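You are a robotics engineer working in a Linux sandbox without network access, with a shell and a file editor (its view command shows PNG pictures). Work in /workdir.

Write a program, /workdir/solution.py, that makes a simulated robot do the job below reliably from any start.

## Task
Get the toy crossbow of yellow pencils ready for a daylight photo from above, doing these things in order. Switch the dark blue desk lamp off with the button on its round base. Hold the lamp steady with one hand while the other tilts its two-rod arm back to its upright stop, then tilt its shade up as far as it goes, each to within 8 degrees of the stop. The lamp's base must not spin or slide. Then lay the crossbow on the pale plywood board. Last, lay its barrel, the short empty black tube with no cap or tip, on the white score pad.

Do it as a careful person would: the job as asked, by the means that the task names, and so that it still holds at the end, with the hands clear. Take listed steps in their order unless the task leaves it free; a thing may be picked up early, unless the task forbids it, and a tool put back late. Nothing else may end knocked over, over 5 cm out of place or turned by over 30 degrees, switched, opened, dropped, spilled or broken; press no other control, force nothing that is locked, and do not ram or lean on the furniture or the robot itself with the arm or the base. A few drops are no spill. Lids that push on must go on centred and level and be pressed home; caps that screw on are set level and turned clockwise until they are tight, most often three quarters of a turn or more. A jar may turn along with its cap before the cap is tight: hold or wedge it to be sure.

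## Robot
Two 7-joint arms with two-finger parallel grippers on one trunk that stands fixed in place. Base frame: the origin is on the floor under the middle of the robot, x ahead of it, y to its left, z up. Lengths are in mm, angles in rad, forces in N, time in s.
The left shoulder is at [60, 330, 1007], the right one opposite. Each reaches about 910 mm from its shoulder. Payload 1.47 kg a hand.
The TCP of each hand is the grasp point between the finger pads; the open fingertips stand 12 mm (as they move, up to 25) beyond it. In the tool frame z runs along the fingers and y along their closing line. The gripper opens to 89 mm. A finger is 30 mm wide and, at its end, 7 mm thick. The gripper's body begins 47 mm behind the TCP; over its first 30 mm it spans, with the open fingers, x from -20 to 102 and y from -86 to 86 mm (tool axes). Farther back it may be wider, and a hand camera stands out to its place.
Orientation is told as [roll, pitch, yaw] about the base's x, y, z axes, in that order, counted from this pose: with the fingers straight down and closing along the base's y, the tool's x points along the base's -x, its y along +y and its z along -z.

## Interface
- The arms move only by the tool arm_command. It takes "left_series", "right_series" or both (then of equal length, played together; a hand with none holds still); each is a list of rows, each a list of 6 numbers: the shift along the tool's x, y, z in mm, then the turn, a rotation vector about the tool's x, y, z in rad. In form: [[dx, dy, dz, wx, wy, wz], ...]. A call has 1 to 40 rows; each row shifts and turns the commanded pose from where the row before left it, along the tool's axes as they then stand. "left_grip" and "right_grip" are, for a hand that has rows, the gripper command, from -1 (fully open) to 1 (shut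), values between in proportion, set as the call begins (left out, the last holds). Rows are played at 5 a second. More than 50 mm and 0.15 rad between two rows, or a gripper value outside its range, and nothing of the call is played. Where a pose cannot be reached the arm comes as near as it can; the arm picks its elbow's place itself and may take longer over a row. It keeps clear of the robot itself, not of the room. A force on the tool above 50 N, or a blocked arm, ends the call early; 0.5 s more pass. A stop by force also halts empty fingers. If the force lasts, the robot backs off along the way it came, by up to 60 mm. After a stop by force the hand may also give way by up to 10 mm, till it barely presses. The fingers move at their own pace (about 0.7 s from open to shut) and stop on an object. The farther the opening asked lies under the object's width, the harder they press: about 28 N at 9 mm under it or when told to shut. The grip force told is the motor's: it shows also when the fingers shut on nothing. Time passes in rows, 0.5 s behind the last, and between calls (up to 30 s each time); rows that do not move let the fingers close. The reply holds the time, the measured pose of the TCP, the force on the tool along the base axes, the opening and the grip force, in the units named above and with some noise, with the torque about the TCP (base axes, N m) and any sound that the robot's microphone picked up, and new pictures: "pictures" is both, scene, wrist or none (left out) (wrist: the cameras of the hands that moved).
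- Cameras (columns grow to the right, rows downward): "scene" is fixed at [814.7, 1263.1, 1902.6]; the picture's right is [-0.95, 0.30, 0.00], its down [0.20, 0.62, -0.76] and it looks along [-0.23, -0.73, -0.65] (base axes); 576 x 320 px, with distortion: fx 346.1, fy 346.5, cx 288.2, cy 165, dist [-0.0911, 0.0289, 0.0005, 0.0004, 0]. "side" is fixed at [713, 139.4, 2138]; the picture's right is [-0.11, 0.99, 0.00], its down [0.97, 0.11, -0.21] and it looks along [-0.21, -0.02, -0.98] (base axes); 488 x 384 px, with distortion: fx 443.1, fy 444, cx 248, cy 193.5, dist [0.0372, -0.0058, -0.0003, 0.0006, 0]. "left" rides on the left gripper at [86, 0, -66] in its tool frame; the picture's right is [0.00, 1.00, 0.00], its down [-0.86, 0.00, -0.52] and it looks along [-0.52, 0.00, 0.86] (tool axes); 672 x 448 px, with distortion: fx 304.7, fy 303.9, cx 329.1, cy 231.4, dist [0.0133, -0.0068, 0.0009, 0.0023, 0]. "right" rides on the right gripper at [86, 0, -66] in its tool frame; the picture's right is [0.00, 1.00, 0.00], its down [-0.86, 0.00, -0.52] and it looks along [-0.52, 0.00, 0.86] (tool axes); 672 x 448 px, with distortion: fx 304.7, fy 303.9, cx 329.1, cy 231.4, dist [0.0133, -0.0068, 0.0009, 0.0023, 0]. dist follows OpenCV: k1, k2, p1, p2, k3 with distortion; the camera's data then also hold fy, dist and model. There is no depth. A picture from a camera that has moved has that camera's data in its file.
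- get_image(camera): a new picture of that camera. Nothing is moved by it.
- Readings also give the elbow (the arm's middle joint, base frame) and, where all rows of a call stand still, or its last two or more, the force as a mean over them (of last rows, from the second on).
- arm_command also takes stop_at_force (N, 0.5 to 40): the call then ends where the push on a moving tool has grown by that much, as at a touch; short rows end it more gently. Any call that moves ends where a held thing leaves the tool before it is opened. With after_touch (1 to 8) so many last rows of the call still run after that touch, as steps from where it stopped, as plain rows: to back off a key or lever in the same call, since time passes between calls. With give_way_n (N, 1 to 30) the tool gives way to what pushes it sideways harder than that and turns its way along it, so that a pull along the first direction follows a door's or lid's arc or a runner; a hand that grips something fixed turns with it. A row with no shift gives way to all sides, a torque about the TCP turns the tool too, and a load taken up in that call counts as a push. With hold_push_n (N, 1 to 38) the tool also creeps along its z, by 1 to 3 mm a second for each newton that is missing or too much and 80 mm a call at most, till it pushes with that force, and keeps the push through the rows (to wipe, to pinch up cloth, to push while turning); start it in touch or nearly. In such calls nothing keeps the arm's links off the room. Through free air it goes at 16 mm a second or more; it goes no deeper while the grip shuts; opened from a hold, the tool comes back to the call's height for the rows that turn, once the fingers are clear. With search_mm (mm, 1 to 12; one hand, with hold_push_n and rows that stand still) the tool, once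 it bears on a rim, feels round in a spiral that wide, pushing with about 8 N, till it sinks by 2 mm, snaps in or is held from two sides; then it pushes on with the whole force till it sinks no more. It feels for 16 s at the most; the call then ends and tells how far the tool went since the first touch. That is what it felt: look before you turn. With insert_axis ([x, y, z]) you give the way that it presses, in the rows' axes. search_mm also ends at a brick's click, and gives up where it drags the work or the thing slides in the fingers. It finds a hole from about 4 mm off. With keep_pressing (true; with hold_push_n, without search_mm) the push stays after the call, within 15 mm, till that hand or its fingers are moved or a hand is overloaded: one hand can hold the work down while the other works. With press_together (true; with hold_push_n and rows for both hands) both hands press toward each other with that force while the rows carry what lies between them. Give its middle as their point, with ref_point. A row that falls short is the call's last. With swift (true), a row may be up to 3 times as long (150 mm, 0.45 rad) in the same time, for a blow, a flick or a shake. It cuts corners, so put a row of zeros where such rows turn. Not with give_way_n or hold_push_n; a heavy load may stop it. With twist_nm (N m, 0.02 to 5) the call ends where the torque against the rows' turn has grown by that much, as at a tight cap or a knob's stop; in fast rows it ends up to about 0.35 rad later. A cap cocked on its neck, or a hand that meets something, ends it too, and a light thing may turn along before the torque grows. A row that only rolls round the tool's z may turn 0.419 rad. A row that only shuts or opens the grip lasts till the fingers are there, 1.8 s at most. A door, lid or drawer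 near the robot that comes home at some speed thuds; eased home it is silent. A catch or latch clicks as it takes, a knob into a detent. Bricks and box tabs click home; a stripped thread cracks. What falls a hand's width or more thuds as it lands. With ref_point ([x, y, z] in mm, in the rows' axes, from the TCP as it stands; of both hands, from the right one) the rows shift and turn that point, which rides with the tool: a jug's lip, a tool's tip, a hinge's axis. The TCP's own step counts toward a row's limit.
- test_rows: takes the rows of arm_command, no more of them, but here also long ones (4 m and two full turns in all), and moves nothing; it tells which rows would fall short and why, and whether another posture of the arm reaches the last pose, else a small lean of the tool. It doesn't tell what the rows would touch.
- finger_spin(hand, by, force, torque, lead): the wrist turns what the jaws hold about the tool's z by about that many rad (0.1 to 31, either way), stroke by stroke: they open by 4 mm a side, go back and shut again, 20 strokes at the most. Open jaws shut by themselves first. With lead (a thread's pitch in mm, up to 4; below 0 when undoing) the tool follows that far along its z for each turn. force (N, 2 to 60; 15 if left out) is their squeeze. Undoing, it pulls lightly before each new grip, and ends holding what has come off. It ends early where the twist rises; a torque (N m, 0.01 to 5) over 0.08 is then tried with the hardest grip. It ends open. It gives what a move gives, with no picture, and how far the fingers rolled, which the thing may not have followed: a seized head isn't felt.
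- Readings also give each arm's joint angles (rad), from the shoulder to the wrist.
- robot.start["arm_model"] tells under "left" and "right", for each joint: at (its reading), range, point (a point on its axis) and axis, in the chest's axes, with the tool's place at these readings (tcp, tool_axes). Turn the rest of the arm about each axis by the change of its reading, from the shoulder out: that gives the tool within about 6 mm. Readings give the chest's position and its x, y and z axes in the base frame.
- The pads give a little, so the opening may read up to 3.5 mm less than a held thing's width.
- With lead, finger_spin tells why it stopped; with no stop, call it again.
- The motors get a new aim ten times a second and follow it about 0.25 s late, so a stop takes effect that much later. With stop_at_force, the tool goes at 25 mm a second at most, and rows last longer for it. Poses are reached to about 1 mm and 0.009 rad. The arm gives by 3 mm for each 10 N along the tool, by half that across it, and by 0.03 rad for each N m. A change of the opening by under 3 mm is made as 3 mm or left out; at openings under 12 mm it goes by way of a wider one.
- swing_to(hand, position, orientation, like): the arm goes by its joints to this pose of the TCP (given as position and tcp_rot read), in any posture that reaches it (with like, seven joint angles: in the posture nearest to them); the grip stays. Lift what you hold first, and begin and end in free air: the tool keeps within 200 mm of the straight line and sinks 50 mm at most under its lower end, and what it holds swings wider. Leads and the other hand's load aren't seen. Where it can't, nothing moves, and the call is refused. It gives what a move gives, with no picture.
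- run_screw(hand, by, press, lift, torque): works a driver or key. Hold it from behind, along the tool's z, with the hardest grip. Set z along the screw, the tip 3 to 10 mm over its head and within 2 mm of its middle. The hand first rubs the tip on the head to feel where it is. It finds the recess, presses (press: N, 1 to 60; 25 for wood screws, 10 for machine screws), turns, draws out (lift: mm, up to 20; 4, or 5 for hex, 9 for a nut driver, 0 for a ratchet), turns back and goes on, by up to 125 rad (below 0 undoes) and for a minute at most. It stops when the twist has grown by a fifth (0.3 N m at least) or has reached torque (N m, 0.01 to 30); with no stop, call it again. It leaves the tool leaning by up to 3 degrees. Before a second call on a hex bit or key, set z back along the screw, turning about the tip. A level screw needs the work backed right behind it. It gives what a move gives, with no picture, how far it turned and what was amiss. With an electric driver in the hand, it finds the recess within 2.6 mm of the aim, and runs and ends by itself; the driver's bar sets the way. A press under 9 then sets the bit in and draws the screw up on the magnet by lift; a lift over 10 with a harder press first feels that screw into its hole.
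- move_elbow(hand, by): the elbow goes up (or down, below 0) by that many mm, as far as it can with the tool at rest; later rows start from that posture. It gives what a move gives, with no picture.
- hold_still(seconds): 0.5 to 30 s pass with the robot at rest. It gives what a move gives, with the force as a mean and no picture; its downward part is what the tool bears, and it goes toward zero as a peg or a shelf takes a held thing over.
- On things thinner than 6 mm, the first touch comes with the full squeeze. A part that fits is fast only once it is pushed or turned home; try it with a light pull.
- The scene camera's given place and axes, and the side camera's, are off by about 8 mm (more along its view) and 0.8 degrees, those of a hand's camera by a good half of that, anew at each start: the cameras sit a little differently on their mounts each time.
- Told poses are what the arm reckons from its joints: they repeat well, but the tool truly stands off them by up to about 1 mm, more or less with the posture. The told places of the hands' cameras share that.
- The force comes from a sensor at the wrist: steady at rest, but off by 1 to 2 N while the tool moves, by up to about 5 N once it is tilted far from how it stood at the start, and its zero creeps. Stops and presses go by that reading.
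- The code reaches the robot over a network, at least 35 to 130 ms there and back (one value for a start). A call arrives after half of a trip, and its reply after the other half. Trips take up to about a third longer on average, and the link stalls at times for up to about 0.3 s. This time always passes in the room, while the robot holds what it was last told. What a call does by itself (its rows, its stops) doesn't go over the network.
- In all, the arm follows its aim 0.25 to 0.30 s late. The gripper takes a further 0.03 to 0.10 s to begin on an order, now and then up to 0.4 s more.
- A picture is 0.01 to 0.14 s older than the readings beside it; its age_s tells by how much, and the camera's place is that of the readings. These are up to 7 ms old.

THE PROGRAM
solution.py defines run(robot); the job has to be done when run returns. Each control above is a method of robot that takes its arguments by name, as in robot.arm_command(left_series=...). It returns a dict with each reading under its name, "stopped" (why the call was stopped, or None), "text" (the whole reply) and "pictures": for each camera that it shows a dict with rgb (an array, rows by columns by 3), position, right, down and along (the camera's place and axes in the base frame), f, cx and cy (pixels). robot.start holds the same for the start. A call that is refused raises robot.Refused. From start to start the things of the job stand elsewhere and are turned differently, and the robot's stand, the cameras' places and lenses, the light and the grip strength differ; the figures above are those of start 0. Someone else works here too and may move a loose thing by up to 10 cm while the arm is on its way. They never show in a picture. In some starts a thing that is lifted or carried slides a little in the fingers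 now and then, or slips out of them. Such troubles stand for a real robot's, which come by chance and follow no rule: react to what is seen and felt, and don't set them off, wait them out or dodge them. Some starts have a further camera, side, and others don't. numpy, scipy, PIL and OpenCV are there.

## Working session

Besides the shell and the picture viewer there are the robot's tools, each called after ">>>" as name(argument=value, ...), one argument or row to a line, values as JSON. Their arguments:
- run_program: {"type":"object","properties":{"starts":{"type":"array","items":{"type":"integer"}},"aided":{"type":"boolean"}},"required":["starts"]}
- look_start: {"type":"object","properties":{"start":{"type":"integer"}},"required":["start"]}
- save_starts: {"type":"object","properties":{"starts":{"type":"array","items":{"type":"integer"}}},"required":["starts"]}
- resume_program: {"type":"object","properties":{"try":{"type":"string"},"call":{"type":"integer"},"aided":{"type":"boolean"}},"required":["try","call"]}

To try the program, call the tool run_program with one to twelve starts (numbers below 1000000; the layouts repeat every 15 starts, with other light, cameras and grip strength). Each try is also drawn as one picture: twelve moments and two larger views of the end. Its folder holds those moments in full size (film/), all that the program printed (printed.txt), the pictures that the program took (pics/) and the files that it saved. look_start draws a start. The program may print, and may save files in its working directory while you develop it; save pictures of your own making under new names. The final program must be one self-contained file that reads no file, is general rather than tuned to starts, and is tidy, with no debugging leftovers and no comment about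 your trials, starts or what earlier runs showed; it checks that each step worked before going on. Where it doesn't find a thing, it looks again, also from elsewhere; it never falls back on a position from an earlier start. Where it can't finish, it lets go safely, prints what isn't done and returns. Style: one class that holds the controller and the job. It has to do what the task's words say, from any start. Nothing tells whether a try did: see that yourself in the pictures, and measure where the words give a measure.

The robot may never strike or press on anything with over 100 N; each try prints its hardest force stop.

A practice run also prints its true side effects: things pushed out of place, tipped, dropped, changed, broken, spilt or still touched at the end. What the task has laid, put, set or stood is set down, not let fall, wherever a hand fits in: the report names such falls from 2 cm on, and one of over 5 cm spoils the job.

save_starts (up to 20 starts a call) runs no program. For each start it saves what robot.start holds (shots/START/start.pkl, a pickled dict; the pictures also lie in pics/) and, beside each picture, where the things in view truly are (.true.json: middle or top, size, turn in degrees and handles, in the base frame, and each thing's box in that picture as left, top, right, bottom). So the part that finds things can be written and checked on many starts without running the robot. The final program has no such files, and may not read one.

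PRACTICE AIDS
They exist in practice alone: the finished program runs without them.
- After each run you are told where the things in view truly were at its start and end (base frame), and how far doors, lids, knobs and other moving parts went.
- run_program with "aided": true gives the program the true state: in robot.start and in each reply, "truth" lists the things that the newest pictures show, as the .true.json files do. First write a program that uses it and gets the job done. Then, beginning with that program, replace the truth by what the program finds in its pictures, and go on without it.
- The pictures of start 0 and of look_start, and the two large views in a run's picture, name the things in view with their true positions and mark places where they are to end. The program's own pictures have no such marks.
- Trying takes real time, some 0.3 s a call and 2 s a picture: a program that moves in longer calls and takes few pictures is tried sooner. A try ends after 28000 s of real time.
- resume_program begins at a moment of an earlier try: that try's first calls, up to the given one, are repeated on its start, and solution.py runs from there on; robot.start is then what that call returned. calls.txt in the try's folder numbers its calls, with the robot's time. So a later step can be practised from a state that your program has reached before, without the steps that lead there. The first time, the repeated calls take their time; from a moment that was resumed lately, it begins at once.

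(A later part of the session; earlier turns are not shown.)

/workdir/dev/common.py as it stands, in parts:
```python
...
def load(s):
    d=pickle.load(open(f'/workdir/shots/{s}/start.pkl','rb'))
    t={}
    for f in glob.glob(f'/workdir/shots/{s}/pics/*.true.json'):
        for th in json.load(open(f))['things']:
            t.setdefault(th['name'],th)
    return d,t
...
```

```bash
cd /workdir && ls runs | tail -30; grep -v "^    swi\|route" runs/012_start303/log.txt | cut -c1-220 | sed -n 1,200p
```

```text
008_start6
008_start8
009_start0
009_start10
009_start3
009_start6
010_start17
010_start20
010_start23
010_start24
010_start28
010_start29
011_start16
011_start19
011_start22
011_start25
011_start26
011_start27
012_start101
012_start1010
012_start1111
012_start1212
012_start202
012_start303
012_start404
012_start505
012_start606
012_start707
012_start808
012_start909
[0] find_lamp [0, 1, 2, 3] 647.1 327.4 yaw 179.3 lean 33.7 bend 57.5 match 0.42
[0]   choose look_from left ('#52 cost 1.33', array([-0.9 ,  0.49, -0.4 ,  1.37,  1.37,  2.27, -2.02])) 0.1s
    arm l t=14 p=[445.2, 643.3, 1166.6] F=[0.4, -0.6, 0.0] w=88.8    
[14]   choose look_from left ('#3 cost -0.71', array([-1.06, -0.29,  0.16,  2.06,  0.45,  1.43, -1.77])) 0.1s
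    arm l t=17 p=[379.3, 564.9, 1075.4] F=[0.5, 0.0, -0.2] w=88.8    
[17]   choose look_from left ('#1 cost -0.70', array([-0.95,  0.17,  0.21,  2.01,  0.27,  1.25, -2.44])) 0.0s
    arm l t=19 p=[416.7, 580.6, 905.7] F=[-0.1, 0.1, -0.1] w=88.8    
[23]   choose look_from right ('#76 cost 0.40', array([ 0.02,  0.35,  0.1 ,  1.57,  1.46,  1.41, -1.9 ])) 0.1s
    arm r t=28 p=[627.1, -36.9, 1166.7] F=[-0.3, -0.8, -1.2] w=88.8    
[28]   choose look_from right ('#5 cost -0.67', array([ 0.91, -0.14,  0.03,  2.02, -0.07,  0.86,  0.19])) 0.1s
    arm r t=32 p=[379.5, 89.6, 1075.4] F=[-0.3, 0.6, -0.3] w=88.8    
[32]   choose look_from right ('#0 cost -0.70', array([ 0.8 ,  0.14, -0.02,  2.15,  0.51,  0.62, -1.18])) 0.0s
    arm r t=36 p=[417.3, 73.8, 906.0] F=[-0.5, -0.3, -0.1] w=88.8    
[40] calib desk 750.0 [-3.65 -2.66  2.72 -0.16  0.25 -0.24] [ 1.14  3.46 -8.27 -0.04  0.11  0.31]
[40] find_lamp [1, 2, 4, 6, 7, 9, 5, 8] 650.7 329.8 yaw 180.0 lean 33.4 bend 62.0 match 0.78
[40]   choose plan_press left ('#78 cost 0.99', array([ 0.75,  0.7 , -0.5 ,  1.47,  2.83, -0.69, -0.38])) 0.1s
[40]   choose plan_press right ('#69 cost 0.57', array([ 0.8 ,  0.92, -0.03,  1.17,  0.05,  0.42,  1.54])) 0.3s
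[40]   choose look_from right ('#2 cost -0.62', array([ 0.84, -0.  , -0.11,  1.84,  0.34,  1.06, -0.97])) 0.1s
    arm r t=62 p=[420.5, 76.6, 1075.7] F=[-0.4, -0.5, -0.2] w=88.8    
[62]   choose plan_press right ('#88 cost 0.52', array([ 0.8 ,  0.87, -0.02,  1.42,  0.11,  0.02, -0.09])) 0.3s
    arm r t=65 p=[420.6, 76.6, 1075.6] F=[-0.4, -0.2, -0.2] w=0.0    
    arm r t=68 p=[631.2, 230.1, 879.9] F=[-0.4, 0.8, -0.8] w=0.0    
    arm r t=69 p=[631.4, 229.9, 879.9] F=[-0.2, 0.8, -0.8] w=0.0    
[69] lamp_in_place -> True
    arm r t=71 p=[655.7, 253.7, 820.4] F=[-0.5, 0.6, -0.7] w=0.0    
    arm r t=73 p=[656.0, 253.7, 810.2] F=[-0.1, 0.8, 1.4] w=0.0  {'stop_at_force': 3} ['heard: click', 'stopped in row 7 (right hand): FORCE'] 
    arm r t=75 p=[630.8, 230.1, 879.5] F=[-0.4, 0.9, -0.8] w=0.0    
[75] press_button right -> True
    arm r t=79 p=[419.7, 77.1, 1075.5] F=[-0.5, -0.4, -0.1] w=88.8    
    arm r t=80 p=[419.7, 77.1, 1075.5] F=[-0.3, -0.3, -0.2] w=88.8    
[80] dimming -> 0.6301508499309421
[85] switch_off -> 
[85]   choose plan_press right ('#68 cost 0.39', array([ 0.89,  0.84,  0.07,  1.34, -0.12,  0.33,  0.08])) 0.3s
    arm r t=88 p=[128.9, -638.5, 1180.2] F=[-0.2, -0.2, -0.3] w=0.0    
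    arm r t=96 p=[521.7, 306.1, 876.1] F=[-0.6, 0.4, -0.7] w=0.0    
    arm r t=97 p=[521.5, 306.0, 875.9] F=[-0.4, 0.2, -0.8] w=0.0    
[97] lamp_in_place -> True
    arm r t=99 p=[537.6, 328.4, 809.8] F=[-0.6, 0.6, -0.4] w=0.0    
    arm r t=101 p=[537.4, 328.0, 801.3] F=[-0.4, 0.4, -0.1] w=0.0  {'stop_at_force': 2.5} ['stopped in row 5 (right hand): FORCE'] 
    arm r t=103 p=[537.6, 328.4, 801.2] F=[-4.6, -4.7, 10.7] w=0.0  {'hold_push_n': 10.4}  
    arm r t=106 p=[537.2, 328.1, 801.1] F=[-5.7, -6.4, 19.0] w=0.0  {'hold_push_n': 18.2}  
    arm r t=109 p=[536.9, 327.9, 801.1] F=[-4.9, -5.3, 25.7] w=0.0  {'hold_push_n': 26.0}  
    arm r t=112 p=[536.4, 327.2, 801.1] F=[-1.1, -0.3, 0.6] w=0.0  {'hold_push_n': 26.0} ['stopped in row 10 (right hand): the arm was blocked (hand on something outside)'] 
[112] hold_lamp right -> False
    arm r t=113 p=[543.3, 336.5, 827.1] F=[-0.4, 0.2, -0.7] w=0.0    
    arm r t=115 p=[543.6, 336.7, 876.5] F=[-0.3, 0.3, -0.7] w=0.0    
[115] release_lamp -> 
[115]   choose look_from right ('#76 cost 0.39', array([ 0.05,  0.36,  0.08,  1.55,  1.47,  1.41, -1.9 ])) 0.1s
    arm r t=121 p=[630.2, -34.8, 1166.7] F=[-0.6, -0.9, -1.1] w=88.8    
    arm r t=122 p=[630.2, -34.8, 1166.7] F=[-0.6, -0.9, -1.4] w=88.8    
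[126]   choose look_from left ('#52 cost 1.17', array([-1.1 ,  0.48, -0.1 ,  1.36,  1.27,  2.17, -1.99])) 0.1s
    arm l t=130 p=[448.3, 645.2, 1166.8] F=[0.3, -0.8, 0.5] w=88.8    
[134] find_lamp [14, 15] 650.0 329.9 yaw 180.3 lean 33.6 bend 62.8 match 0.78
[134]   choose plan_press right ('#68 cost 0.35', array([ 0.95,  0.84,  0.  ,  1.35, -0.  ,  0.33,  0.  ])) 0.2s
    arm r t=138 p=[129.1, -638.5, 1180.8] F=[-0.3, 0.0, -0.4] w=0.0    
    arm r t=145 p=[518.9, 306.3, 873.5] F=[-0.5, 0.4, -0.5] w=0.0    
    arm r t=146 p=[519.0, 306.3, 874.0] F=[-0.5, 0.5, -0.7] w=0.0    
[146] lamp_in_place -> True
    arm r t=148 p=[535.3, 328.2, 807.4] F=[-0.5, 0.1, -0.7] w=0.0    
    arm r t=150 p=[535.4, 327.4, 801.3] F=[-1.2, -0.1, 0.8] w=0.0  {'stop_at_force': 2.5} ['stopped in row 5 (right hand): the force on the tool passed its limit at 50 N (the readings are from after the stop)'] 
    arm r t=152 p=[535.2, 327.7, 801.2] F=[-3.3, -5.3, 9.0] w=0.0  {'hold_push_n': 9.600000000000001}  
    arm r t=155 p=[535.3, 327.2, 801.1] F=[-3.9, -4.5, 15.9] w=0.0  {'hold_push_n': 16.799999999999997}  
    arm r t=158 p=[535.2, 326.9, 801.1] F=[-4.0, -6.1, 24.2] w=0.0  {'hold_push_n': 24.0}  
    arm r t=160 p=[535.0, 326.5, 801.1] F=[-0.5, 0.5, 23.2] w=0.0  {'hold_push_n': 24.0}  
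[160] hold_lamp right -> True
[160]   choose plan_arm left ('#50 cost -1.94', array([-0.68,  0.49, -0.  ,  1.73,  1.49,  1.99,  0.39])) 0.7s
    arm l t=163 p=[128.4, 638.4, 1180.5] F=[0.4, 0.2, 0.3] w=39.6 hold=[ 0.  -0.1 -0.1] [-0.4  0.4 23. ]   
    arm l t=166 p=[584.1, 426.9, 1099.9] F=[0.0, -1.1, -0.4] w=39.6 hold=[ 0.  -0.1 -0.1] [-0.4  0.5 23. ]   
    arm l t=170 p=[604.9, 360.8, 1112.4] F=[0.3, -0.6, -0.2] w=39.6 hold=[ 0.  -0.1 -0.1] [ 0.1  0.9 22.6] {'stop_at_force': 6}  
    arm l t=172 p=[603.9, 360.7, 1112.2] F=[-2.3, -1.6, -0.5] w=9.7 hold=[ 0.  -0.1 -0.1] [-0.3  0.5 22.9]   
    arm l t=173 p=[607.5, 360.8, 1114.7] F=[-6.6, -2.5, -2.7] w=9.7 hold=[ 0.  -0.1 -0.1] [-0.2  0.5 22.7] {'stop_at_force': 20}  
    arm l t=175 p=[624.4, 360.7, 1124.3] F=[-5.8, -1.3, -2.0] w=9.7 hold=[ 0.1 -0.1 -0.1] [-0.1  0.7 22.8] {'stop_at_force': 20}  
    arm l t=178 p=[641.6, 360.8, 1132.6] F=[-5.9, -1.8, -2.0] w=9.7 hold=[ 0.  -0.1 -0.1] [ 0.1  0.6 22.8] {'stop_at_force': 20}  
    arm l t=180 p=[660.7, 360.7, 1138.8] F=[-4.8, -3.2, -2.0] w=9.7 hold=[ 0.1 -0.1 -0.1] [ 0.   0.9 22.6] {'stop_at_force': 20}  
    arm l t=182 p=[678.7, 360.9, 1142.8] F=[-3.3, -1.9, -2.6] w=9.9 hold=[ 0.1 -0.1 -0.1] [-0.1  0.7 22.8] {'stop_at_force': 20}  
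    arm l t=184 p=[697.7, 360.7, 1145.2] F=[-3.7, -2.1, -1.4] w=9.9 hold=[ 0.1 -0.1 -0.1] [ 0.1  0.9 22.8] {'stop_at_force': 20}  
    arm l t=187 p=[717.3, 360.7, 1145.4] F=[-4.4, -2.1, -1.6] w=9.9 hold=[ 0.1 -0.1 -0.1] [-0.2  0.6 22.7] {'stop_at_force': 20}  
    arm l t=188 p=[719.0, 360.6, 1145.5] F=[-4.1, -1.8, -1.3] w=9.7 hold=[ 0.1 -0.1 -0.1] [ 0.   0.6 23. ] {'stop_at_force': 20}  
    arm l t=189 p=[721.5, 360.5, 1145.4] F=[-4.5, -1.5, -1.1] w=9.7 hold=[ 0.1 -0.1 -0.1] [ 0.1  0.6 22.8] {'stop_at_force': 20}  
    arm l t=191 p=[723.5, 360.7, 1145.2] F=[-4.3, -1.7, -0.5] w=9.7 hold=[ 0.1 -0.1 -0.1] [ 0.   0.7 22.7] {'stop_at_force': 20}  
    arm l t=192 p=[726.3, 360.5, 1144.8] F=[-2.2, -1.2, -0.6] w=9.7 hold=[ 0.1 -0.1 -0.1] [ 0.2  0.8 23. ] {'stop_at_force': 20}  
    arm l t=193 p=[728.3, 360.6, 1144.7] F=[-4.0, -1.7, -0.1] w=9.7 hold=[ 0.1 -0.1 -0.1] [ 0.1  0.6 22.6] {'stop_at_force': 20}  
    arm l t=194 p=[729.6, 360.6, 1144.7] F=[-6.1, -1.7, -0.2] w=9.9 hold=[ 0.1 -0.1 -0.1] [ 0.   0.6 22.6] {'stop_at_force': 20}  
    arm l t=196 p=[729.7, 360.7, 1144.7] F=[-14.8, -1.5, -1.0] w=9.9 hold=[ 0.1 -0.1 -0.1] [ 0.5  1.1 22.6] {'stop_at_force': 20}  
    arm l t=197 p=[728.7, 360.5, 1144.8] F=[6.1, -0.9, 0.4] w=9.7 hold=[ 0.2 -0.2 -0.1] [-0.1  0.3 23. ]   
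    arm l t=199 p=[728.2, 360.2, 1145.2] F=[0.4, -1.1, -0.6] w=40.0 hold=[ 0.2 -0.2 -0.1] [-0.2  0.6 22.9]   
    arm l t=201 p=[703.0, 426.4, 1145.9] F=[0.2, -0.7, -0.4] w=40.0 hold=[ 0.2 -0.2 -0.1] [-0.3  0.3 23. ]   
[201] tilt_arm left -> True
[201]   choose plan_shade left ('#18 cost 0.42', array([-0.11, -0.33,  0.39,  2.54,  0.72, -0.77,  2.56])) 0.5s
    arm l t=204 p=[703.3, 426.7, 1146.1] F=[0.4, -0.7, -0.1] w=0.0 hold=[ 0.2 -0.2 -0.1] [-0.2  0.4 23.1]   
    arm l t=210 p=[556.7, 325.6, 1228.4] F=[0.3, 0.1, 0.3] w=0.0 hold=[ 0.2 -0.1 -0.1] [-1.  -1.9 24.4]   
    arm l t=212 p=[577.3, 326.5, 1259.4] F=[0.1, -0.3, 0.6] w=0.0 hold=[ 0.2 -0.1 -0.1] [-0.7 -1.8 24.4] {'stop_at_force': 6}  
    arm l t=214 p=[582.5, 326.2, 1266.5] F=[0.3, -0.1, 0.3] w=0.0 hold=[ 0.2 -0.1 -0.1] [-0.9 -2.  24.4] {'stop_at_force': 2.5} ['stopped in row 5 (left hand): FORCE'] 
    arm l t=215 p=[582.2, 327.1, 1267.3] F=[-0.9, 0.9, -5.8] w=0.0 hold=[ 0.2 -0.1 -0.1] [-1.  -2.3 24.5] {'stop_at_force': 20}  
    arm l t=217 p=[589.2, 327.2, 1283.3] F=[-1.4, -0.7, -4.6] w=0.0 hold=[ 0.2 -0.1 -0.1] [-1.  -2.4 24.4] {'stop_at_force': 20}  
    arm l t=219 p=[596.7, 327.7, 1296.4] F=[-2.5, -0.7, -5.1] w=0.0 hold=[ 0.2 -0.1 -0.1] [-0.9 -2.1 24.3] {'stop_at_force': 20}  
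    arm l t=221 p=[606.3, 327.7, 1309.9] F=[-2.9, -1.5, -3.9] w=0.0 hold=[ 0.2 -0.1 -0.1] [-1.  -2.  24.4] {'stop_at_force': 20}  
    arm l t=223 p=[616.8, 328.4, 1321.7] F=[-3.5, -0.9, -4.5] w=0.0 hold=[ 0.2 -0.1 -0.1] [-0.9 -2.  24.2] {'stop_at_force': 20}  
    arm l t=225 p=[628.4, 328.8, 1332.4] F=[-3.7, -1.0, -3.7] w=0.0 hold=[ 0.2 -0.1 -0.1] [-0.8 -1.9 24.2] {'stop_at_force': 20}  
    arm l t=227 p=[640.7, 329.3, 1342.4] F=[-4.3, -0.6, -3.3] w=0.0 hold=[ 0.2 -0.1 -0.1] [-0.5 -2.  24.2] {'stop_at_force': 20}  
    arm l t=229 p=[654.1, 329.7, 1350.8] F=[-4.2, -0.9, -3.7] w=0.0 hold=[ 0.2 -0.1 -0.1] [-0.7 -1.9 24.2] {'stop_at_force': 20}  
    arm l t=230 p=[661.7, 330.4, 1356.1] F=[-3.7, -1.3, -1.5] w=0.0 hold=[ 0.2 -0.1 -0.1] [-0.6 -1.9 24.3] {'stop_at_force': 20} ['left hand out of reach, approached as far as the arm can: row 3 (row 3: the arm is stretc
    arm l t=231 p=[661.7, 330.5, 1356.2] F=[-3.3, -1.4, -1.0] w=0.0 hold=[ 0.2 -0.1 -0.1] [-0.5 -1.7 24.3] {'stop_at_force': 20} ['left hand out of reach, approached as far as the arm can: row 1 (row 1: the arm is stretc
    arm l t=232 p=[661.9, 330.4, 1356.2] F=[-3.8, -0.4, -1.5] w=0.0 hold=[ 0.2 -0.1 -0.1] [-0.7 -1.9 24.1] {'stop_at_force': 20} ['left hand out of reach, approached as far as the arm can: row 1 (row 1: the arm is stretc
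    arm l t=233 p=[662.0, 330.4, 1356.2] F=[-3.3, -0.4, -1.2] w=0.0 hold=[ 0.2 -0.1 -0.1] [-0.7 -2.  24.3] {'stop_at_force': 20}  
    arm l t=235 p=[662.1, 330.4, 1356.2] F=[-2.8, -0.5, -1.0] w=0.0 hold=[ 0.2 -0.1 -0.1] [-0.7 -2.1 24.3] {'stop_at_force': 20}  
    arm l t=236 p=[662.2, 330.4, 1356.3] F=[-2.4, -0.5, -0.6] w=0.0 hold=[ 0.2 -0.1 -0.1] [-0.6 -1.8 24.3] {'stop_at_force': 20}  
    arm l t=238 p=[651.3, 328.5, 1347.1] F=[0.6, -0.3, 0.4] w=0.0 hold=[ 0.2 -0.1 -0.1] [-1.  -2.1 24.5]   
    arm l t=240 p=[592.4, 328.1, 1333.8] F=[0.6, 0.1, 0.4] w=0.0 hold=[ 0.2 -0.1 -0.1] [-0.9 -2.3 24.5]   
[240] tilt_shade left -> 
    arm r t=246 p=[535.3, 327.8, 801.1] F=[-2.0, -2.1, 4.2] w=0.0    
    arm r t=247 p=[534.8, 327.6, 847.6] F=[-0.4, 0.4, -0.9] w=0.0    
[247] release_lamp -> 
[247]   choose look_from right ('#76 cost 0.47', array([-0.25,  0.45,  0.09,  0.99,  1.43,  1.76, -1.46])) 0.1s
    arm r t=253 p=[629.5, -184.0, 1348.1] F=[-0.2, -0.9, -1.5] w=88.3    
    arm r t=254 p=[629.5, -184.0, 1348.1] F=[-0.5, -0.7, -1.7] w=88.3    
[258]   choose look_from left ('#40 cost 1.44', array([-1.63,  0.35,  0.02,  1.11,  1.5 ,  2.4 , -1.55])) 0.1s
    arm l t=263 p=[267.4, 693.5, 1348.1] F=[0.5, -0.4, 0.5] w=88.8    
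    arm l t=264 p=[267.4, 693.5, 1348.1] F=[0.3, -0.2, 0.5] w=88.8    
[267] find_lamp [17, 18] 650.4 330.8 yaw 179.4 lean -6.6 bend 17.5 match 0.74
[267]   choose plan_press left ('#9 cost -0.45', array([ 0.  ,  0.13, -0.01,  2.15,  0.  ,  0.86, -1.57])) 0.3s
    arm l t=272 p=[129.1, 638.4, 1180.8] F=[0.0, 0.3, -0.1] w=0.0    
    arm l t=276 p=[536.3, 332.6, 880.0] F=[0.1, 0.2, -0.2] w=0.0    
    arm l t=277 p=[536.2, 332.6, 879.8] F=[0.2, 0.3, -0.2] w=0.0    
[277] lamp_in_place -> True
    arm l t=280 p=[535.4, 332.8, 804.8] F=[0.2, 0.0, 0.0] w=0.0    
    arm l t=281 p=[535.6, 332.6, 795.8] F=[-0.3, -0.1, 0.2] w=0.0  {'stop_at_force': 2.5} ['stopped in row 6 (left hand): FORCE'] 
    arm l t=284 p=[535.7, 332.6, 795.8] F=[-5.7, -0.1, 10.3] w=0.0  {'hold_push_n': 8.8}  
    arm l t=286 p=[535.6, 332.7, 795.8] F=[-6.1, -0.8, 16.5] w=0.0  {'hold_push_n': 15.399999999999999}  
    arm l t=289 p=[535.3, 332.7, 795.8] F=[-3.7, -0.3, 21.4] w=0.0  {'hold_push_n': 22.0}  
    arm l t=292 p=[535.2, 332.6, 795.8] F=[-2.7, 0.7, 22.1] w=0.0  {'hold_push_n': 22.0}  
[292] hold_lamp left -> True
[292]   choose plan_shade right None 0.5s
    arm r t=294 p=[129.8, -638.2, 1180.7] F=[0.1, 0.1, -0.8] w=0.0 hold=[0. 0. 0.] [-2.8  0.7 22. ]   
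[294] tilt_shade right -> 
    arm l t=296 p=[536.0, 333.1, 808.1] F=[0.2, 0.4, -0.4] w=0.0    
    arm l t=297 p=[535.9, 332.5, 858.4] F=[0.2, 0.3, 0.1] w=0.0    
[297] release_lamp -> 
[297]   choose look_from left ('#40 cost 1.53', array([-1.71,  0.36,  0.15,  1.11,  1.45,  2.37, -1.54])) 0.2s
    arm l t=303 p=[267.4, 694.1, 1348.2] F=[0.4, -0.7, 0.1] w=88.8    
    arm l t=304 p=[267.4, 694.1, 1348.2] F=[0.5, -0.8, 0.1] w=88.8    
[306]   choose look_from right ('#76 cost 0.52', array([-0.11,  0.46, -0.14,  0.98,  1.54,  1.82, -1.46])) 0.1s
    arm r t=313 p=[630.0, -182.7, 1348.5] F=[-0.1, -1.0, -1.7] w=88.8    
    arm r t=314 p=[630.2, -182.7, 1348.2] F=[-0.2, -0.9, -1.8] w=88.8    
[317] find_lamp [20, 21] 650.3 330.8 yaw 179.6 lean -6.5 bend 17.2 match 0.74
[317]   choose plan_press right ('#68 cost 0.41', array([ 0.87,  0.85,  0.11,  1.33, -0.17,  0.34,  0.11])) 0.3s
    arm r t=322 p=[129.0, -638.5, 1180.6] F=[0.1, -0.1, -0.6] w=0.0    
    arm r t=331 p=[518.0, 309.0, 875.6] F=[-0.3, 0.2, -0.9] w=0.0    
    arm r t=332 p=[518.1, 309.0, 875.6] F=[-0.4, 0.1, -1.2] w=0.0    
[332] lamp_in_place -> True
    arm r t=334 p=[533.1, 330.9, 808.2] F=[-0.5, 0.0, -0.9] w=0.0    
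    arm r t=336 p=[533.0, 330.7, 800.6] F=[-0.3, 0.3, -0.2] w=0.0  {'stop_at_force': 2.5} ['stopped in row 6 (right hand): FORCE'] 
    arm r t=338 p=[533.2, 331.2, 800.6] F=[-3.3, -2.8, 8.2] w=0.0  {'hold_push_n': 8.0}  
    arm r t=341 p=[533.1, 331.1, 800.6] F=[-4.0, -4.7, 13.7] w=0.0  {'hold_push_n': 14.0}  
    arm r t=343 p=[532.8, 330.8, 800.6] F=[-3.0, -3.3, 19.8] w=0.0  {'hold_push_n': 20.0}  
    arm r t=346 p=[532.7, 330.7, 800.6] F=[-0.9, -1.3, 19.8] w=0.0  {'hold_push_n': 20.0}  
[346] hold_lamp right -> True
[346]   choose plan_shade left ('#67 cost 0.00', array([ 0.01, -0.32, -0.01,  1.93,  0.01,  0.32,  1.55])) 0.8s
    arm l t=349 p=[128.7, 638.0, 1180.9] F=[-0.3, 0.2, 0.4] w=0.0 hold=[0. 0. 0.] [-0.8 -1.1 19.6]   
    arm l t=354 p=[621.2, 331.6, 1351.9] F=[0.4, -0.4, 0.5] w=0.0 hold=[0. 0. 0.] [-0.8 -1.7 19.7]   
    arm l t=356 p=[656.9, 332.3, 1358.9] F=[0.5, -0.4, 0.3] w=0.0 hold=[0. 0. 0.] [-1.  -1.4 19.8] {'stop_at_force': 6}  
    arm l t=358 p=[666.8, 332.0, 1360.9] F=[-0.8, -0.4, 0.5] w=0.0 hold=[0. 0. 0.] [-0.7 -1.4 19.7] {'stop_at_force': 2.5} ['stopped in row 6 (left hand): FORCE'] 
    arm l t=359 p=[667.9, 331.7, 1362.0] F=[-3.9, 0.9, -1.2] w=0.0 hold=[0. 0. 0.] [-0.7 -1.4 19.7] {'stop_at_force': 20}  
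    arm l t=361 p=[674.3, 331.7, 1365.0] F=[-4.7, 1.1, -1.5] w=0.0 hold=[0. 0. 0.] [-0.6 -1.3 19.6] {'stop_at_force': 20}  
    arm l t=362 p=[678.1, 331.7, 1366.4] F=[-5.1, 1.6, -1.4] w=0.0 hold=[0. 0. 0.] [-0.5 -1.3 19.5] {'stop_at_force': 20}  
    arm l t=364 p=[681.8, 331.7, 1367.9] F=[-4.5, 1.5, -1.1] w=0.0 hold=[0. 0. 0.] [-0.6 -1.4 19.5] {'stop_at_force': 20}  
    arm l t=365 p=[685.1, 331.6, 1369.1] F=[-6.4, 1.1, -1.8] w=0.0 hold=[0. 0. 0.] [-0.5 -1.1 19.4] {'stop_at_force': 20}  
    arm l t=367 p=[687.1, 331.6, 1370.0] F=[-11.9, 0.7, -3.2] w=0.0 hold=[0.1 0.4 0.5] [-0.2 -0.1 19.4] {'stop_at_force': 20}  
    arm l t=369 p=[678.5, 329.8, 1365.2] F=[0.6, -0.2, 0.4] w=0.0 hold=[0.1 0.5 0. ] [-0.5  0.1 19.2]   
    arm l t=371 p=[618.6, 330.1, 1360.3] F=[0.4, -0.3, 0.4] w=0.0 hold=[0.1 0.5 0. ] [-0.4  0.8 19. ]   
[371] tilt_shade left -> 
    arm r t=376 p=[533.4, 329.6, 800.6] F=[-0.4, 0.5, -1.3] w=0.0    
    arm r t=378 p=[533.2, 330.1, 852.0] F=[-0.6, 0.4, -1.3] w=0.0    
[378] release_lamp -> 
[378]   choose look_from right ('#76 cost 0.65', array([ 0.01,  0.47, -0.36,  0.98,  1.65,  1.87, -1.46])) 0.1s
    arm r t=385 p=[630.4, -183.6, 1348.7] F=[-0.2, -1.0, -1.6] w=88.8    
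    arm r t=386 p=[630.3, -183.6, 1348.7] F=[-0.3, -0.9, -1.7] w=88.8    
[390]   choose look_from left ('#40 cost 1.53', array([-1.52,  0.36, -0.14,  1.1 ,  1.56,  2.44, -1.55])) 0.2s
    arm l t=395 p=[267.3, 694.8, 1348.2] F=[0.8, -0.4, -0.1] w=88.8    
    arm l t=396 p=[267.3, 694.8, 1348.2] F=[0.6, -0.6, 0.1] w=88.8    
[399] find_lamp [23, 24] 650.4 331.1 yaw 179.4 lean -6.6 bend 10.4 match 0.74
[399] tilt_lamp -> 
[399] sight glimpses v5 crossbow (629.7,662.2,750) yaw 88.6 match 0.76 seen 1.00
[399] sight glimpses v8 crossbow (358.0,-392.8,750) yaw 0.0 match 0.00 seen 0.00
[399]   choose look_from left ('#0 cost -0.72', array([-0.69,  0.31,  0.07,  1.88,  0.35,  0.65, -0.88])) 0.1s
    arm l t=409 p=[576.3, 662.2, 925.8] F=[0.0, 0.4, 0.5] w=88.8    
[409] sight locate v25 crossbow (628.7,663.5,750) yaw 88.7 match 0.84 seen 1.00
[409] sight glimpses v5 board (401.3,694.5,750) yaw 102.0 match 1.00 seen 0.78
[409] sight glimpses v8 board (465.2,315.2,750) yaw 90.2 match 0.30 seen 0.64
[409]   choose look_from left ('#7 cost -0.74', array([-1.12,  0.24,  0.04,  1.88,  0.41,  1.17, -2.06])) 0.1s
    arm l t=415 p=[363.5, 732.1, 925.9] F=[0.2, 0.3, 0.2] w=88.8    
[415] sight locate v26 board (401.4,695.0,750) yaw 101.8 match 1.00 seen 1.00
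[415]   choose plan_move left ('#0 cost -0.46', array([-0.48,  0.75, -0.07,  1.23,  0.05,  1.15, -2.15])) 0.5s
[415]   choose plan_move right None 0.3s
[415] plan_move ('left', {'flip': 0, 'lean': 0, 'roll': 0}, 'cost -0.46')
    arm l t=418 p=[363.6, 732.1, 925.9] F=[0.5, 0.3, 0.4] w=34.9    
    arm l t=420 p=[628.7, 663.8, 869.6] F=[-0.1, 0.3, 0.1] w=34.9    
    arm l t=421 p=[628.6, 663.9, 869.5] F=[0.0, 0.2, 0.2] w=34.9    
[421] sight pick_up v27 crossbow (629.0,661.6,750) yaw 88.7 match 0.88 seen 0.69
    arm l t=423 p=[628.7, 661.4, 802.8] F=[0.2, 0.1, 0.0] w=34.9    
```

```bash
cd /workdir && cat dev/ex7.py; echo ------; cat dev/ex8.py; echo ------; cat dev/forces.py; grep -h "choose plan_shade\|choose plan_arm" runs/012_*/log.txt runs/011_*/log.txt runs/010_*/log.txt | cut -c1-150; grep -c "out of reach" runs/01[012]_*/log.txt
```

```text
def run(robot):
    import io, contextlib
    c=Dev(robot)
    with open('log.txt','w') as f, contextlib.redirect_stdout(f):
        try: c.work()
        except Exception:
            import traceback; traceback.print_exc(file=f)
    print(''.join(open('log.txt').readlines()[-1:] + [l for l in open('log.txt') if l.startswith(('Done','Stopped','The lamp'))]))
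------

class Faulty(Dev):
    """Own fault injection for practice: wrong beliefs and an opened grip."""
    def __init__(self,robot):
        super().__init__(robot); self.tries={}; self.rng=np.random.default_rng(int(abs(robot.start['left_position'][0])*10))
    def off(self,item):
        for _ in range(100):
            d=self.heading(self.rng.uniform(0,6.28))*self.rng.uniform(50,100)
            if item.place[0]+d[0]>290 and self.lamp_distance(item.place+d,self.lamp)>70: break
        self.note('FAULT belief',item.thing.name,d)
        item.place=item.place+d; item.yaw+=self.rng.uniform(-.4,.4)
    def move(self,item,plate):
        n=self.tries[item.thing.name]=self.tries.get(item.thing.name,0)+1
        self.drop=n==2
        if n==1: self.off(item)
        if n==3: self.off(plate)
        return super().move(item,plate)
    def carry(self,goal):
        if self.drop:
            self.drop=False; hand=self.held.hand; item=self.known[self.held.thing.name]
            d=(goal.place-item.place)*(1,1,0)*self.rng.uniform(.15,.8)
            self.shift(hand,d,step=20); self.note('FAULT drop'); self.set_opening(hand,40); self.set_opening(hand,0)
        return super().carry(goal)

def run(robot):
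    import io, contextlib
    c=Faulty(robot)
    with open('log.txt','w') as f, contextlib.redirect_stdout(f):
        try: c.work()
        except Exception:
            import traceback; traceback.print_exc(file=f)
    print(''.join(open('log.txt').readlines()[-1:] + [l for l in open('log.txt') if l.startswith(('Done','Stopped','The lamp'))]))
------
import sys,re,glob,numpy as np
np.set_printoptions(precision=1,suppress=True,linewidth=200)
for f in sorted(sum((glob.glob(f'/workdir/runs/{a}/log.txt') for a in sys.argv[1:]),[])):
    cur=[];out=[];mv=0;lat=[]
    for l in open(f):
        if "'stop_at_force': 20" in l:
            cur.append(np.linalg.norm(eval(re.search(r'F=(\[.*?\])',l)[1])))
        m=re.search(r'hold=\[(.*?)\]',l)
        if m: mv=max(mv,np.abs(np.array(m[1].split(),float)).max())
        if 'hold_push_n' in l: lat.append(eval(re.search(r'F=(\[.*?\])',l)[1]))
        if re.search(r'\] tilt_(arm|shade)',l) and cur:
            out.append('%s med %.1f max %.1f'%(l.split()[1],np.median(cur),max(cur))); cur=[]
    print(f.split('/')[-2],*out,'| base %.1f'%mv,'lat',np.abs(np.array(lat[:3])[:,:2].sum(0)*.45),'F',lat[3][2])
[109]   choose plan_arm left ('#50 cost -2.00', array([-0.5 ,  0.34, -0.  ,  1.95,  1.58,  1.86,  0.32])) 0.6s
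[147]   choose plan_shade left ('#63 cost 0.03', array([ 0.38, -0.45,  0.  ,  2.47, -2.44,  0.9 , -0.8 ])) 0.6s
[104]   choose plan_arm left ('#50 cost -1.93', array([-0.38,  0.41,  0.03,  1.85,  1.67,  1.74,  0.34])) 0.7s
[142]   choose plan_shade left ('#111 cost -0.05', array([ 0.39, -0.13, -0.  ,  2.35, -2.79,  1.21, -0.33])) 0.6s
[110]   choose plan_arm left ('#50 cost -1.92', array([-0.7 ,  0.5 ,  0.02,  1.71,  1.49,  1.99,  0.4 ])) 0.7s
[149]   choose plan_shade left ('#22 cost 0.34', array([-0.08, -0.43,  0.04,  2.62, -0.09, -0.62,  1.66])) 0.7s
[107]   choose plan_arm left ('#50 cost -2.00', array([-0.51,  0.33,  0.  ,  1.96,  1.57,  1.86,  0.32])) 0.6s
[146]   choose plan_shade left ('#63 cost 0.03', array([ 0.38, -0.46,  0.01,  2.46, -2.43,  0.89, -0.82])) 0.5s
[104]   choose plan_arm left ('#50 cost -1.80', array([-0.58,  0.54,  0.04,  1.65,  1.57,  1.87,  0.42])) 0.6s
[141]   choose plan_shade left ('#123 cost 0.33', array([ 0.24, -0.2 , -0.05,  2.42, -2.86,  1.22, -0.45])) 0.7s
[160]   choose plan_arm left ('#50 cost -1.94', array([-0.68,  0.49, -0.  ,  1.73,  1.49,  1.99,  0.39])) 0.7s
[201]   choose plan_shade left ('#18 cost 0.42', array([-0.11, -0.33,  0.39,  2.54,  0.72, -0.77,  2.56])) 0.5s
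[292]   choose plan_shade right None 0.5s
[346]   choose plan_shade left ('#67 cost 0.00', array([ 0.01, -0.32, -0.01,  1.93,  0.01,  0.32,  1.55])) 0.8s
[110]   choose plan_arm left ('#50 cost -2.00', array([-0.5 ,  0.33, -0.  ,  1.96,  1.58,  1.86,  0.32])) 0.6s
[150]   choose plan_shade left ('#63 cost 0.03', array([ 0.38, -0.45,  0.01,  2.46, -2.43,  0.9 , -0.81])) 0.5s
[109]   choose plan_arm left ('#50 cost -1.93', array([-0.38,  0.4 ,  0.02,  1.86,  1.67,  1.74,  0.35])) 0.7s
[148]   choose plan_shade left ('#111 cost -0.05', array([ 0.39, -0.14, -0.  ,  2.36, -2.79,  1.23, -0.33])) 0.5s
[102]   choose plan_arm left ('#50 cost -1.98', array([-0.26,  0.21, -0.04,  2.11,  1.71,  1.71,  0.27])) 0.7s
[141]   choose plan_shade left ('#111 cost -0.14', array([ 0.55, -0.22,  0.02,  2.44, -2.63,  1.29, -0.46])) 0.7s
[112]   choose plan_arm left ('#50 cost -1.96', array([-0.59,  0.42,  0.01,  1.82,  1.55,  1.9 ,  0.37])) 0.7s
[149]   choose plan_shade left ('#123 cost 0.25', array([ 0.26, -0.31, -0.02,  2.54, -2.81,  1.26, -0.49])) 0.6s
[105]   choose plan_arm left ('#50 cost -1.99', array([-0.26,  0.22, -0.04,  2.11,  1.71,  1.71,  0.27])) 0.5s
[143]   choose plan_shade left ('#111 cost -0.14', array([ 0.55, -0.21,  0.02,  2.45, -2.64,  1.31, -0.45])) 0.6s
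[110]   choose plan_arm left ('#50 cost -1.93', array([-0.7 ,  0.5 ,  0.02,  1.71,  1.49,  1.98,  0.4 ])) 0.6s
[146]   choose plan_shade left ('#22 cost 0.37', array([-0.13, -0.44,  0.08,  2.61, -0.1 , -0.6 ,  1.69])) 0.6s
[100]   choose plan_arm left ('#50 cost -1.93', array([-0.69,  0.5 ,  0.02,  1.71,  1.48,  1.99,  0.4 ])) 0.4s
[139]   choose plan_shade left ('#22 cost 0.35', array([-0.1 , -0.43,  0.06,  2.62, -0.09, -0.63,  1.67])) 0.5s
[94]   choose plan_arm left ('#30 cost -1.80', array([-0.43,  0.39, -0.11,  2.  ,  1.82,  1.84,  0.29])) 0.5s
[131]   choose plan_shade left ('#123 cost 0.36', array([ 0.24, -0.21, -0.05,  2.41, -2.86,  1.19, -0.45])) 0.4s
[101]   choose plan_arm left ('#50 cost -1.82', array([-0.58,  0.54,  0.04,  1.66,  1.57,  1.87,  0.42])) 0.4s
[136]   choose plan_shade left ('#123 cost 0.32', array([ 0.24, -0.19, -0.04,  2.43, -2.85,  1.24, -0.45])) 0.6s
[93]   choose plan_arm left ('#50 cost -1.93', array([-0.38,  0.4 ,  0.02,  1.86,  1.67,  1.74,  0.34])) 0.6s
[130]   choose plan_shade left ('#111 cost -0.06', array([ 0.4 , -0.14, -0.01,  2.35, -2.78,  1.21, -0.34])) 0.6s
[95]   choose plan_arm left ('#50 cost -2.00', array([-0.52,  0.33,  0.01,  1.96,  1.57,  1.85,  0.33])) 0.5s
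[133]   choose plan_shade left ('#63 cost 0.03', array([ 0.39, -0.45,  0.  ,  2.48, -2.44,  0.92, -0.8 ])) 0.4s
[92]   choose plan_arm left ('#50 cost -2.00', array([-0.51,  0.33, -0.  ,  1.96,  1.58,  1.86,  0.32])) 0.5s
[130]   choose plan_shade left ('#63 cost 0.03', array([ 0.38, -0.45,  0.  ,  2.47, -2.43,  0.91, -0.81])) 0.5s
[100]   choose plan_arm left ('#50 cost -1.96', array([-0.59,  0.42,  0.01,  1.82,  1.55,  1.89,  0.36])) 0.3s
[137]   choose plan_shade left ('#123 cost 0.25', array([ 0.26, -0.32, -0.03,  2.53, -2.8 ,  1.23, -0.5 ])) 0.5s
[94]   choose plan_arm left ('#50 cost -1.93', array([-0.38,  0.4 ,  0.02,  1.85,  1.67,  1.74,  0.35])) 0.4s
[133]   choose plan_shade left ('#111 cost -0.05', array([ 0.39, -0.14, -0.  ,  2.35, -2.79,  1.22, -0.32])) 0.5s
[105]   choose plan_arm right ('#130 cost -1.93', array([-0.5 ,  0.39, -0.1 ,  1.87,  1.56,  1.94,  0.35])) 0.3s
[144]   choose plan_shade right ('#129 cost 0.25', array([ 0.27, -0.36, -0.01,  2.58, -2.79,  1.23, -0.5 ])) 0.4s
[102]   choose plan_arm left ('#50 cost -1.93', array([-0.7 ,  0.5 ,  0.02,  1.72,  1.49,  1.98,  0.4 ])) 0.4s
[140]   choose plan_shade left ('#22 cost 0.36', array([-0.13, -0.44,  0.08,  2.61, -0.1 , -0.61,  1.68])) 0.4s
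[94]   choose plan_arm left ('#50 cost -1.99', array([-0.26,  0.22, -0.04,  2.1 ,  1.71,  1.71,  0.28])) 0.3s
[132]   choose plan_shade left ('#111 cost -0.14', array([ 0.55, -0.21,  0.02,  2.44, -2.64,  1.3 , -0.45])) 0.6s
[96]   choose plan_arm left ('#50 cost -2.00', array([-0.5 ,  0.33, -0.  ,  1.95,  1.58,  1.86,  0.32])) 0.4s
[134]   choose plan_shade left ('#63 cost 0.03', array([ 0.38, -0.45,  0.  ,  2.46, -2.43,  0.89, -0.81])) 0.6s
runs/010_start17/log.txt:0
runs/010_start20/log.txt:0
runs/010_start23/log.txt:0
runs/010_start24/log.txt:0
runs/010_start28/log.txt:0
runs/010_start29/log.txt:0
runs/011_start16/log.txt:0
runs/011_start19/log.txt:0
runs/011_start22/log.txt:0
runs/011_start25/log.txt:0
runs/011_start26/log.txt:0
runs/011_start27/log.txt:0
runs/012_start101/log.txt:0
runs/012_start1010/log.txt:0
runs/012_start1111/log.txt:0
runs/012_start1212/log.txt:0
runs/012_start202/log.txt:0
runs/012_start303/log.txt:3
runs/012_start404/log.txt:0
runs/012_start505/log.txt:0
runs/012_start606/log.txt:0
runs/012_start707/log.txt:0
runs/012_start808/log.txt:0
runs/012_start909/log.txt:0
```

```bash
cd /workdir && grep "out of reach" runs/012_start303/log.txt | cut -c150-700; python3 - <<'E'
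import pickle,glob
for f in sorted(glob.glob('shots/*/start.pkl'),key=lambda f:int(f.split('/')[1])):
    import json
    s=f.split('/')[1]
    T={}
    for j in glob.glob(f'shots/{s}/pics/*.true.json')+glob.glob(f'shots/{s}/*.true.json'):
        d=json.load(open(j)); d=d if isinstance(d,list) else d.get('things',d)
        for t in d: T[t['name']]=t
    g=lambda n:(lambda t: t and [round(x) for x in t['centre'][:2]]+[round(t['yaw'])])(T.get(n))
    print(s,*[(n.split()[-1],g(n)) for n in('desk lamp','pencil crossbow','plywood board','pen barrel','score pad')])
E
```

```text
each, approached as far as the arm can: row 3 (row 3: the arm is stretched; short by 3.0 mm and 0.017 rad)'] 
each, approached as far as the arm can: row 1 (row 1: the arm is stretched; short by 4.0 mm and 0.017 rad)'] 
each, approached as far as the arm can: row 1 (row 1: the arm is stretched; short by 4.0 mm and 0.017 rad)'] 
0 ('lamp', [650, 230, -90]) ('crossbow', [628, 547, -90]) ('board', [302, 378, -119]) ('barrel', [331, -5, 180]) ('pad', [338, 144, -167])
1 ('lamp', [650, 330, -90]) ('crossbow', [628, 647, -90]) ('board', [391, 586, -22]) ('barrel', [342, 38, -59]) ('pad', [300, 395, 132])
2 ('lamp', [664, 278, -89]) ('crossbow', [678, 547, -90]) ('board', [370, 405, 150]) ('barrel', [544, 51, -88]) ('pad', [325, -16, 64])
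3 ('lamp', [650, 330, -90]) ('crossbow', [628, 647, -90]) ('board', [401, 695, 102]) ('barrel', [486, 113, -150]) ('pad', [394, 465, -117])
4 ('lamp', [700, 280, -90]) ('crossbow', [678, 597, -90]) ('board', [353, 601, -46]) ('barrel', [414, -43, 120]) ('pad', [351, 210, -43])
5 ('lamp', [700, 180, -90]) ('crossbow', [678, 497, -90]) ('board', [372, 602, 22]) ('barrel', [517, -146, 87]) ('pad', [428, 247, -127])
6 ('lamp', [650, 130, -90]) ('crossbow', [628, 447, -90]) ('board', [342, 439, -92]) ('barrel', [425, -304, -150]) ('pad', [333, 67, 141])
7 ('lamp', [700, 280, -90]) ('crossbow', [678, 597, -90]) ('board', [463, 614, -64]) ('barrel', [390, 39, 124]) ('pad', [328, 208, -96])
8 ('lamp', [650, -270, -90]) ('crossbow', [628, 47, -90]) ('board', [385, 45, 85]) ('barrel', [331, -600, -97]) ('pad', [305, -276, 114])
9 ('lamp', [650, 330, -90]) ('crossbow', [628, 647, -90]) ('board', [383, 641, -13]) ('barrel', [370, -118, 171]) ('pad', [327, 390, 14])
10 ('lamp', [700, 180, -90]) ('crossbow', [678, 497, -90]) ('board', [383, 516, -124]) ('barrel', [279, -241, -95]) ('pad', [349, 180, 60])
11 ('lamp', [650, 230, -90]) ('crossbow', [628, 547, -90]) ('board', [380, 551, -111]) ('barrel', [348, -59, 53]) ('pad', [295, 165, 123])
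12 ('lamp', [650, 230, -90]) ('crossbow', [628, 547, -90]) ('board', [286, 557, 64]) ('barrel', [307, 3, 145]) ('pad', [342, 271, 76])
13 ('lamp', [650, 130, -90]) ('crossbow', [628, 447, -90]) ('board', [336, 393, -58]) ('barrel', [286, -72, -59]) ('pad', [397, 132, 29])
14 ('lamp', [650, 230, -90]) ('crossbow', [628, 547, -90]) ('board', [390, 531, 114]) ('barrel', [429, -160, 102]) ('pad', [386, 235, 179])
```

```bash
cd /workdir && python3 dev/forces.py '010_*' '011_*' '012_*' '009_*' '008_*' 2>&1 | cut -c1-200
```

```text
009_start0 tilt_arm med 6.5 max 10.2 tilt_shade med 8.9 max 9.6 | base 0.1 lat [5.7 6.1] F 26.1
009_start10 tilt_arm med 6.1 max 8.9 tilt_shade med 9.8 max 15.8 | base 0.7 lat [7.1 7.1] F 25.3
009_start3 tilt_arm med 4.5 max 11.3 tilt_shade med 7.1 max 14.8 | base 0.1 lat [5.7 7.9] F 26.0
009_start6 tilt_arm med 4.7 max 8.0 tilt_shade med 11.1 max 14.6 | base 0.5 lat [5.9 5.5] F 26.0
010_start17 tilt_arm med 6.5 max 15.5 tilt_shade med 9.8 max 15.9 | base 0.8 lat [5.5 7.6] F 25.5
010_start20 tilt_arm med 4.9 max 12.1 tilt_shade med 6.3 max 7.5 | base 0.1 lat [6.3 5.9] F 26.3
010_start23 tilt_arm med 5.6 max 11.9 tilt_shade med 10.5 max 16.3 | base 0.4 lat [6.  7.7] F 25.4
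010_start24 tilt_arm med 6.1 max 13.0 tilt_shade med 7.8 max 14.9 | base 0.3 lat [6.2 7.1] F 26.0
010_start28 tilt_arm med 5.8 max 10.6 tilt_shade med 7.7 max 13.1 | base 1.1 lat [5.  4.2] F 26.1
010_start29 tilt_arm med 4.9 max 13.8 tilt_shade med 8.9 max 14.1 | base 0.8 lat [5.9 6.6] F 26.1
011_start16 tilt_arm med 5.4 max 10.2 tilt_shade med 4.8 max 8.9 | base 0.0 lat [5.4 7.2] F 25.6
011_start19 tilt_arm med 3.7 max 11.8 tilt_shade med 7.6 max 11.6 | base 0.1 lat [6.7 7.3] F 26.3
011_start22 tilt_arm med 9.4 max 10.7 tilt_shade med 13.4 max 19.7 | base 0.3 lat [5.8 6.5] F 25.8
011_start25 tilt_arm med 5.5 max 10.1 tilt_shade med 10.8 max 15.7 | base 0.6 lat [6.5 5.3] F 25.9
011_start26 tilt_arm med 6.2 max 13.3 tilt_shade med 9.2 max 13.2 | base 0.0 lat [5.9 6.1] F 25.4
011_start27 tilt_arm med 5.6 max 9.9 tilt_shade med 8.6 max 14.7 | base 0.3 lat [6.  7.1] F 25.6
012_start101 tilt_arm med 6.3 max 11.9 tilt_shade med 8.9 max 13.0 | base 0.9 lat [4.4 7.7] F 25.3
012_start1010 tilt_arm med 5.9 max 15.3 tilt_shade med 11.4 max 14.6 | base 1.1 lat [7.1 6.1] F 25.5
012_start1111 tilt_arm med 7.6 max 14.6 tilt_shade med 10.8 max 15.8 | base 0.1 lat [5.2 6.7] F 25.9
012_start1212 tilt_arm med 7.4 max 15.8 tilt_shade med 13.1 max 17.0 | base 0.3 lat [4.3 6.8] F 25.6
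012_start202 tilt_arm med 6.9 max 11.3 tilt_shade med 10.7 max 16.1 | base 0.4 lat [5.9 4.2] F 25.9
012_start303 tilt_arm med 5.0 max 14.9 tilt_shade med 5.0 max 5.9 tilt_shade med 5.3 max 12.3 | base 0.5 lat [6.8 7.4] F 0.6
012_start404 tilt_arm med 5.6 max 10.6 tilt_shade med 8.7 max 14.9 | base 0.9 lat [5.4 6.3] F 26.2
012_start505 tilt_arm med 4.1 max 8.4 tilt_shade med 9.1 max 15.7 | base 0.3 lat [5.1 5.7] F 26.5
012_start606 tilt_arm med 5.8 max 9.3 tilt_shade med 8.1 max 11.9 | base 0.1 lat [6.4 6.5] F 26.3
012_start707 tilt_arm med 3.5 max 5.4 tilt_shade med 6.2 max 7.9 | base 0.1 lat [3.9 8.1] F 26.3
012_start808 tilt_arm med 4.3 max 8.0 tilt_shade med 8.4 max 13.3 | base 0.1 lat [6.1 5.4] F 25.9
012_start909 tilt_arm med 9.2 max 10.8 tilt_shade med 10.7 max 16.0 | base 0.2 lat [5.1 7.1] F 26.2
```

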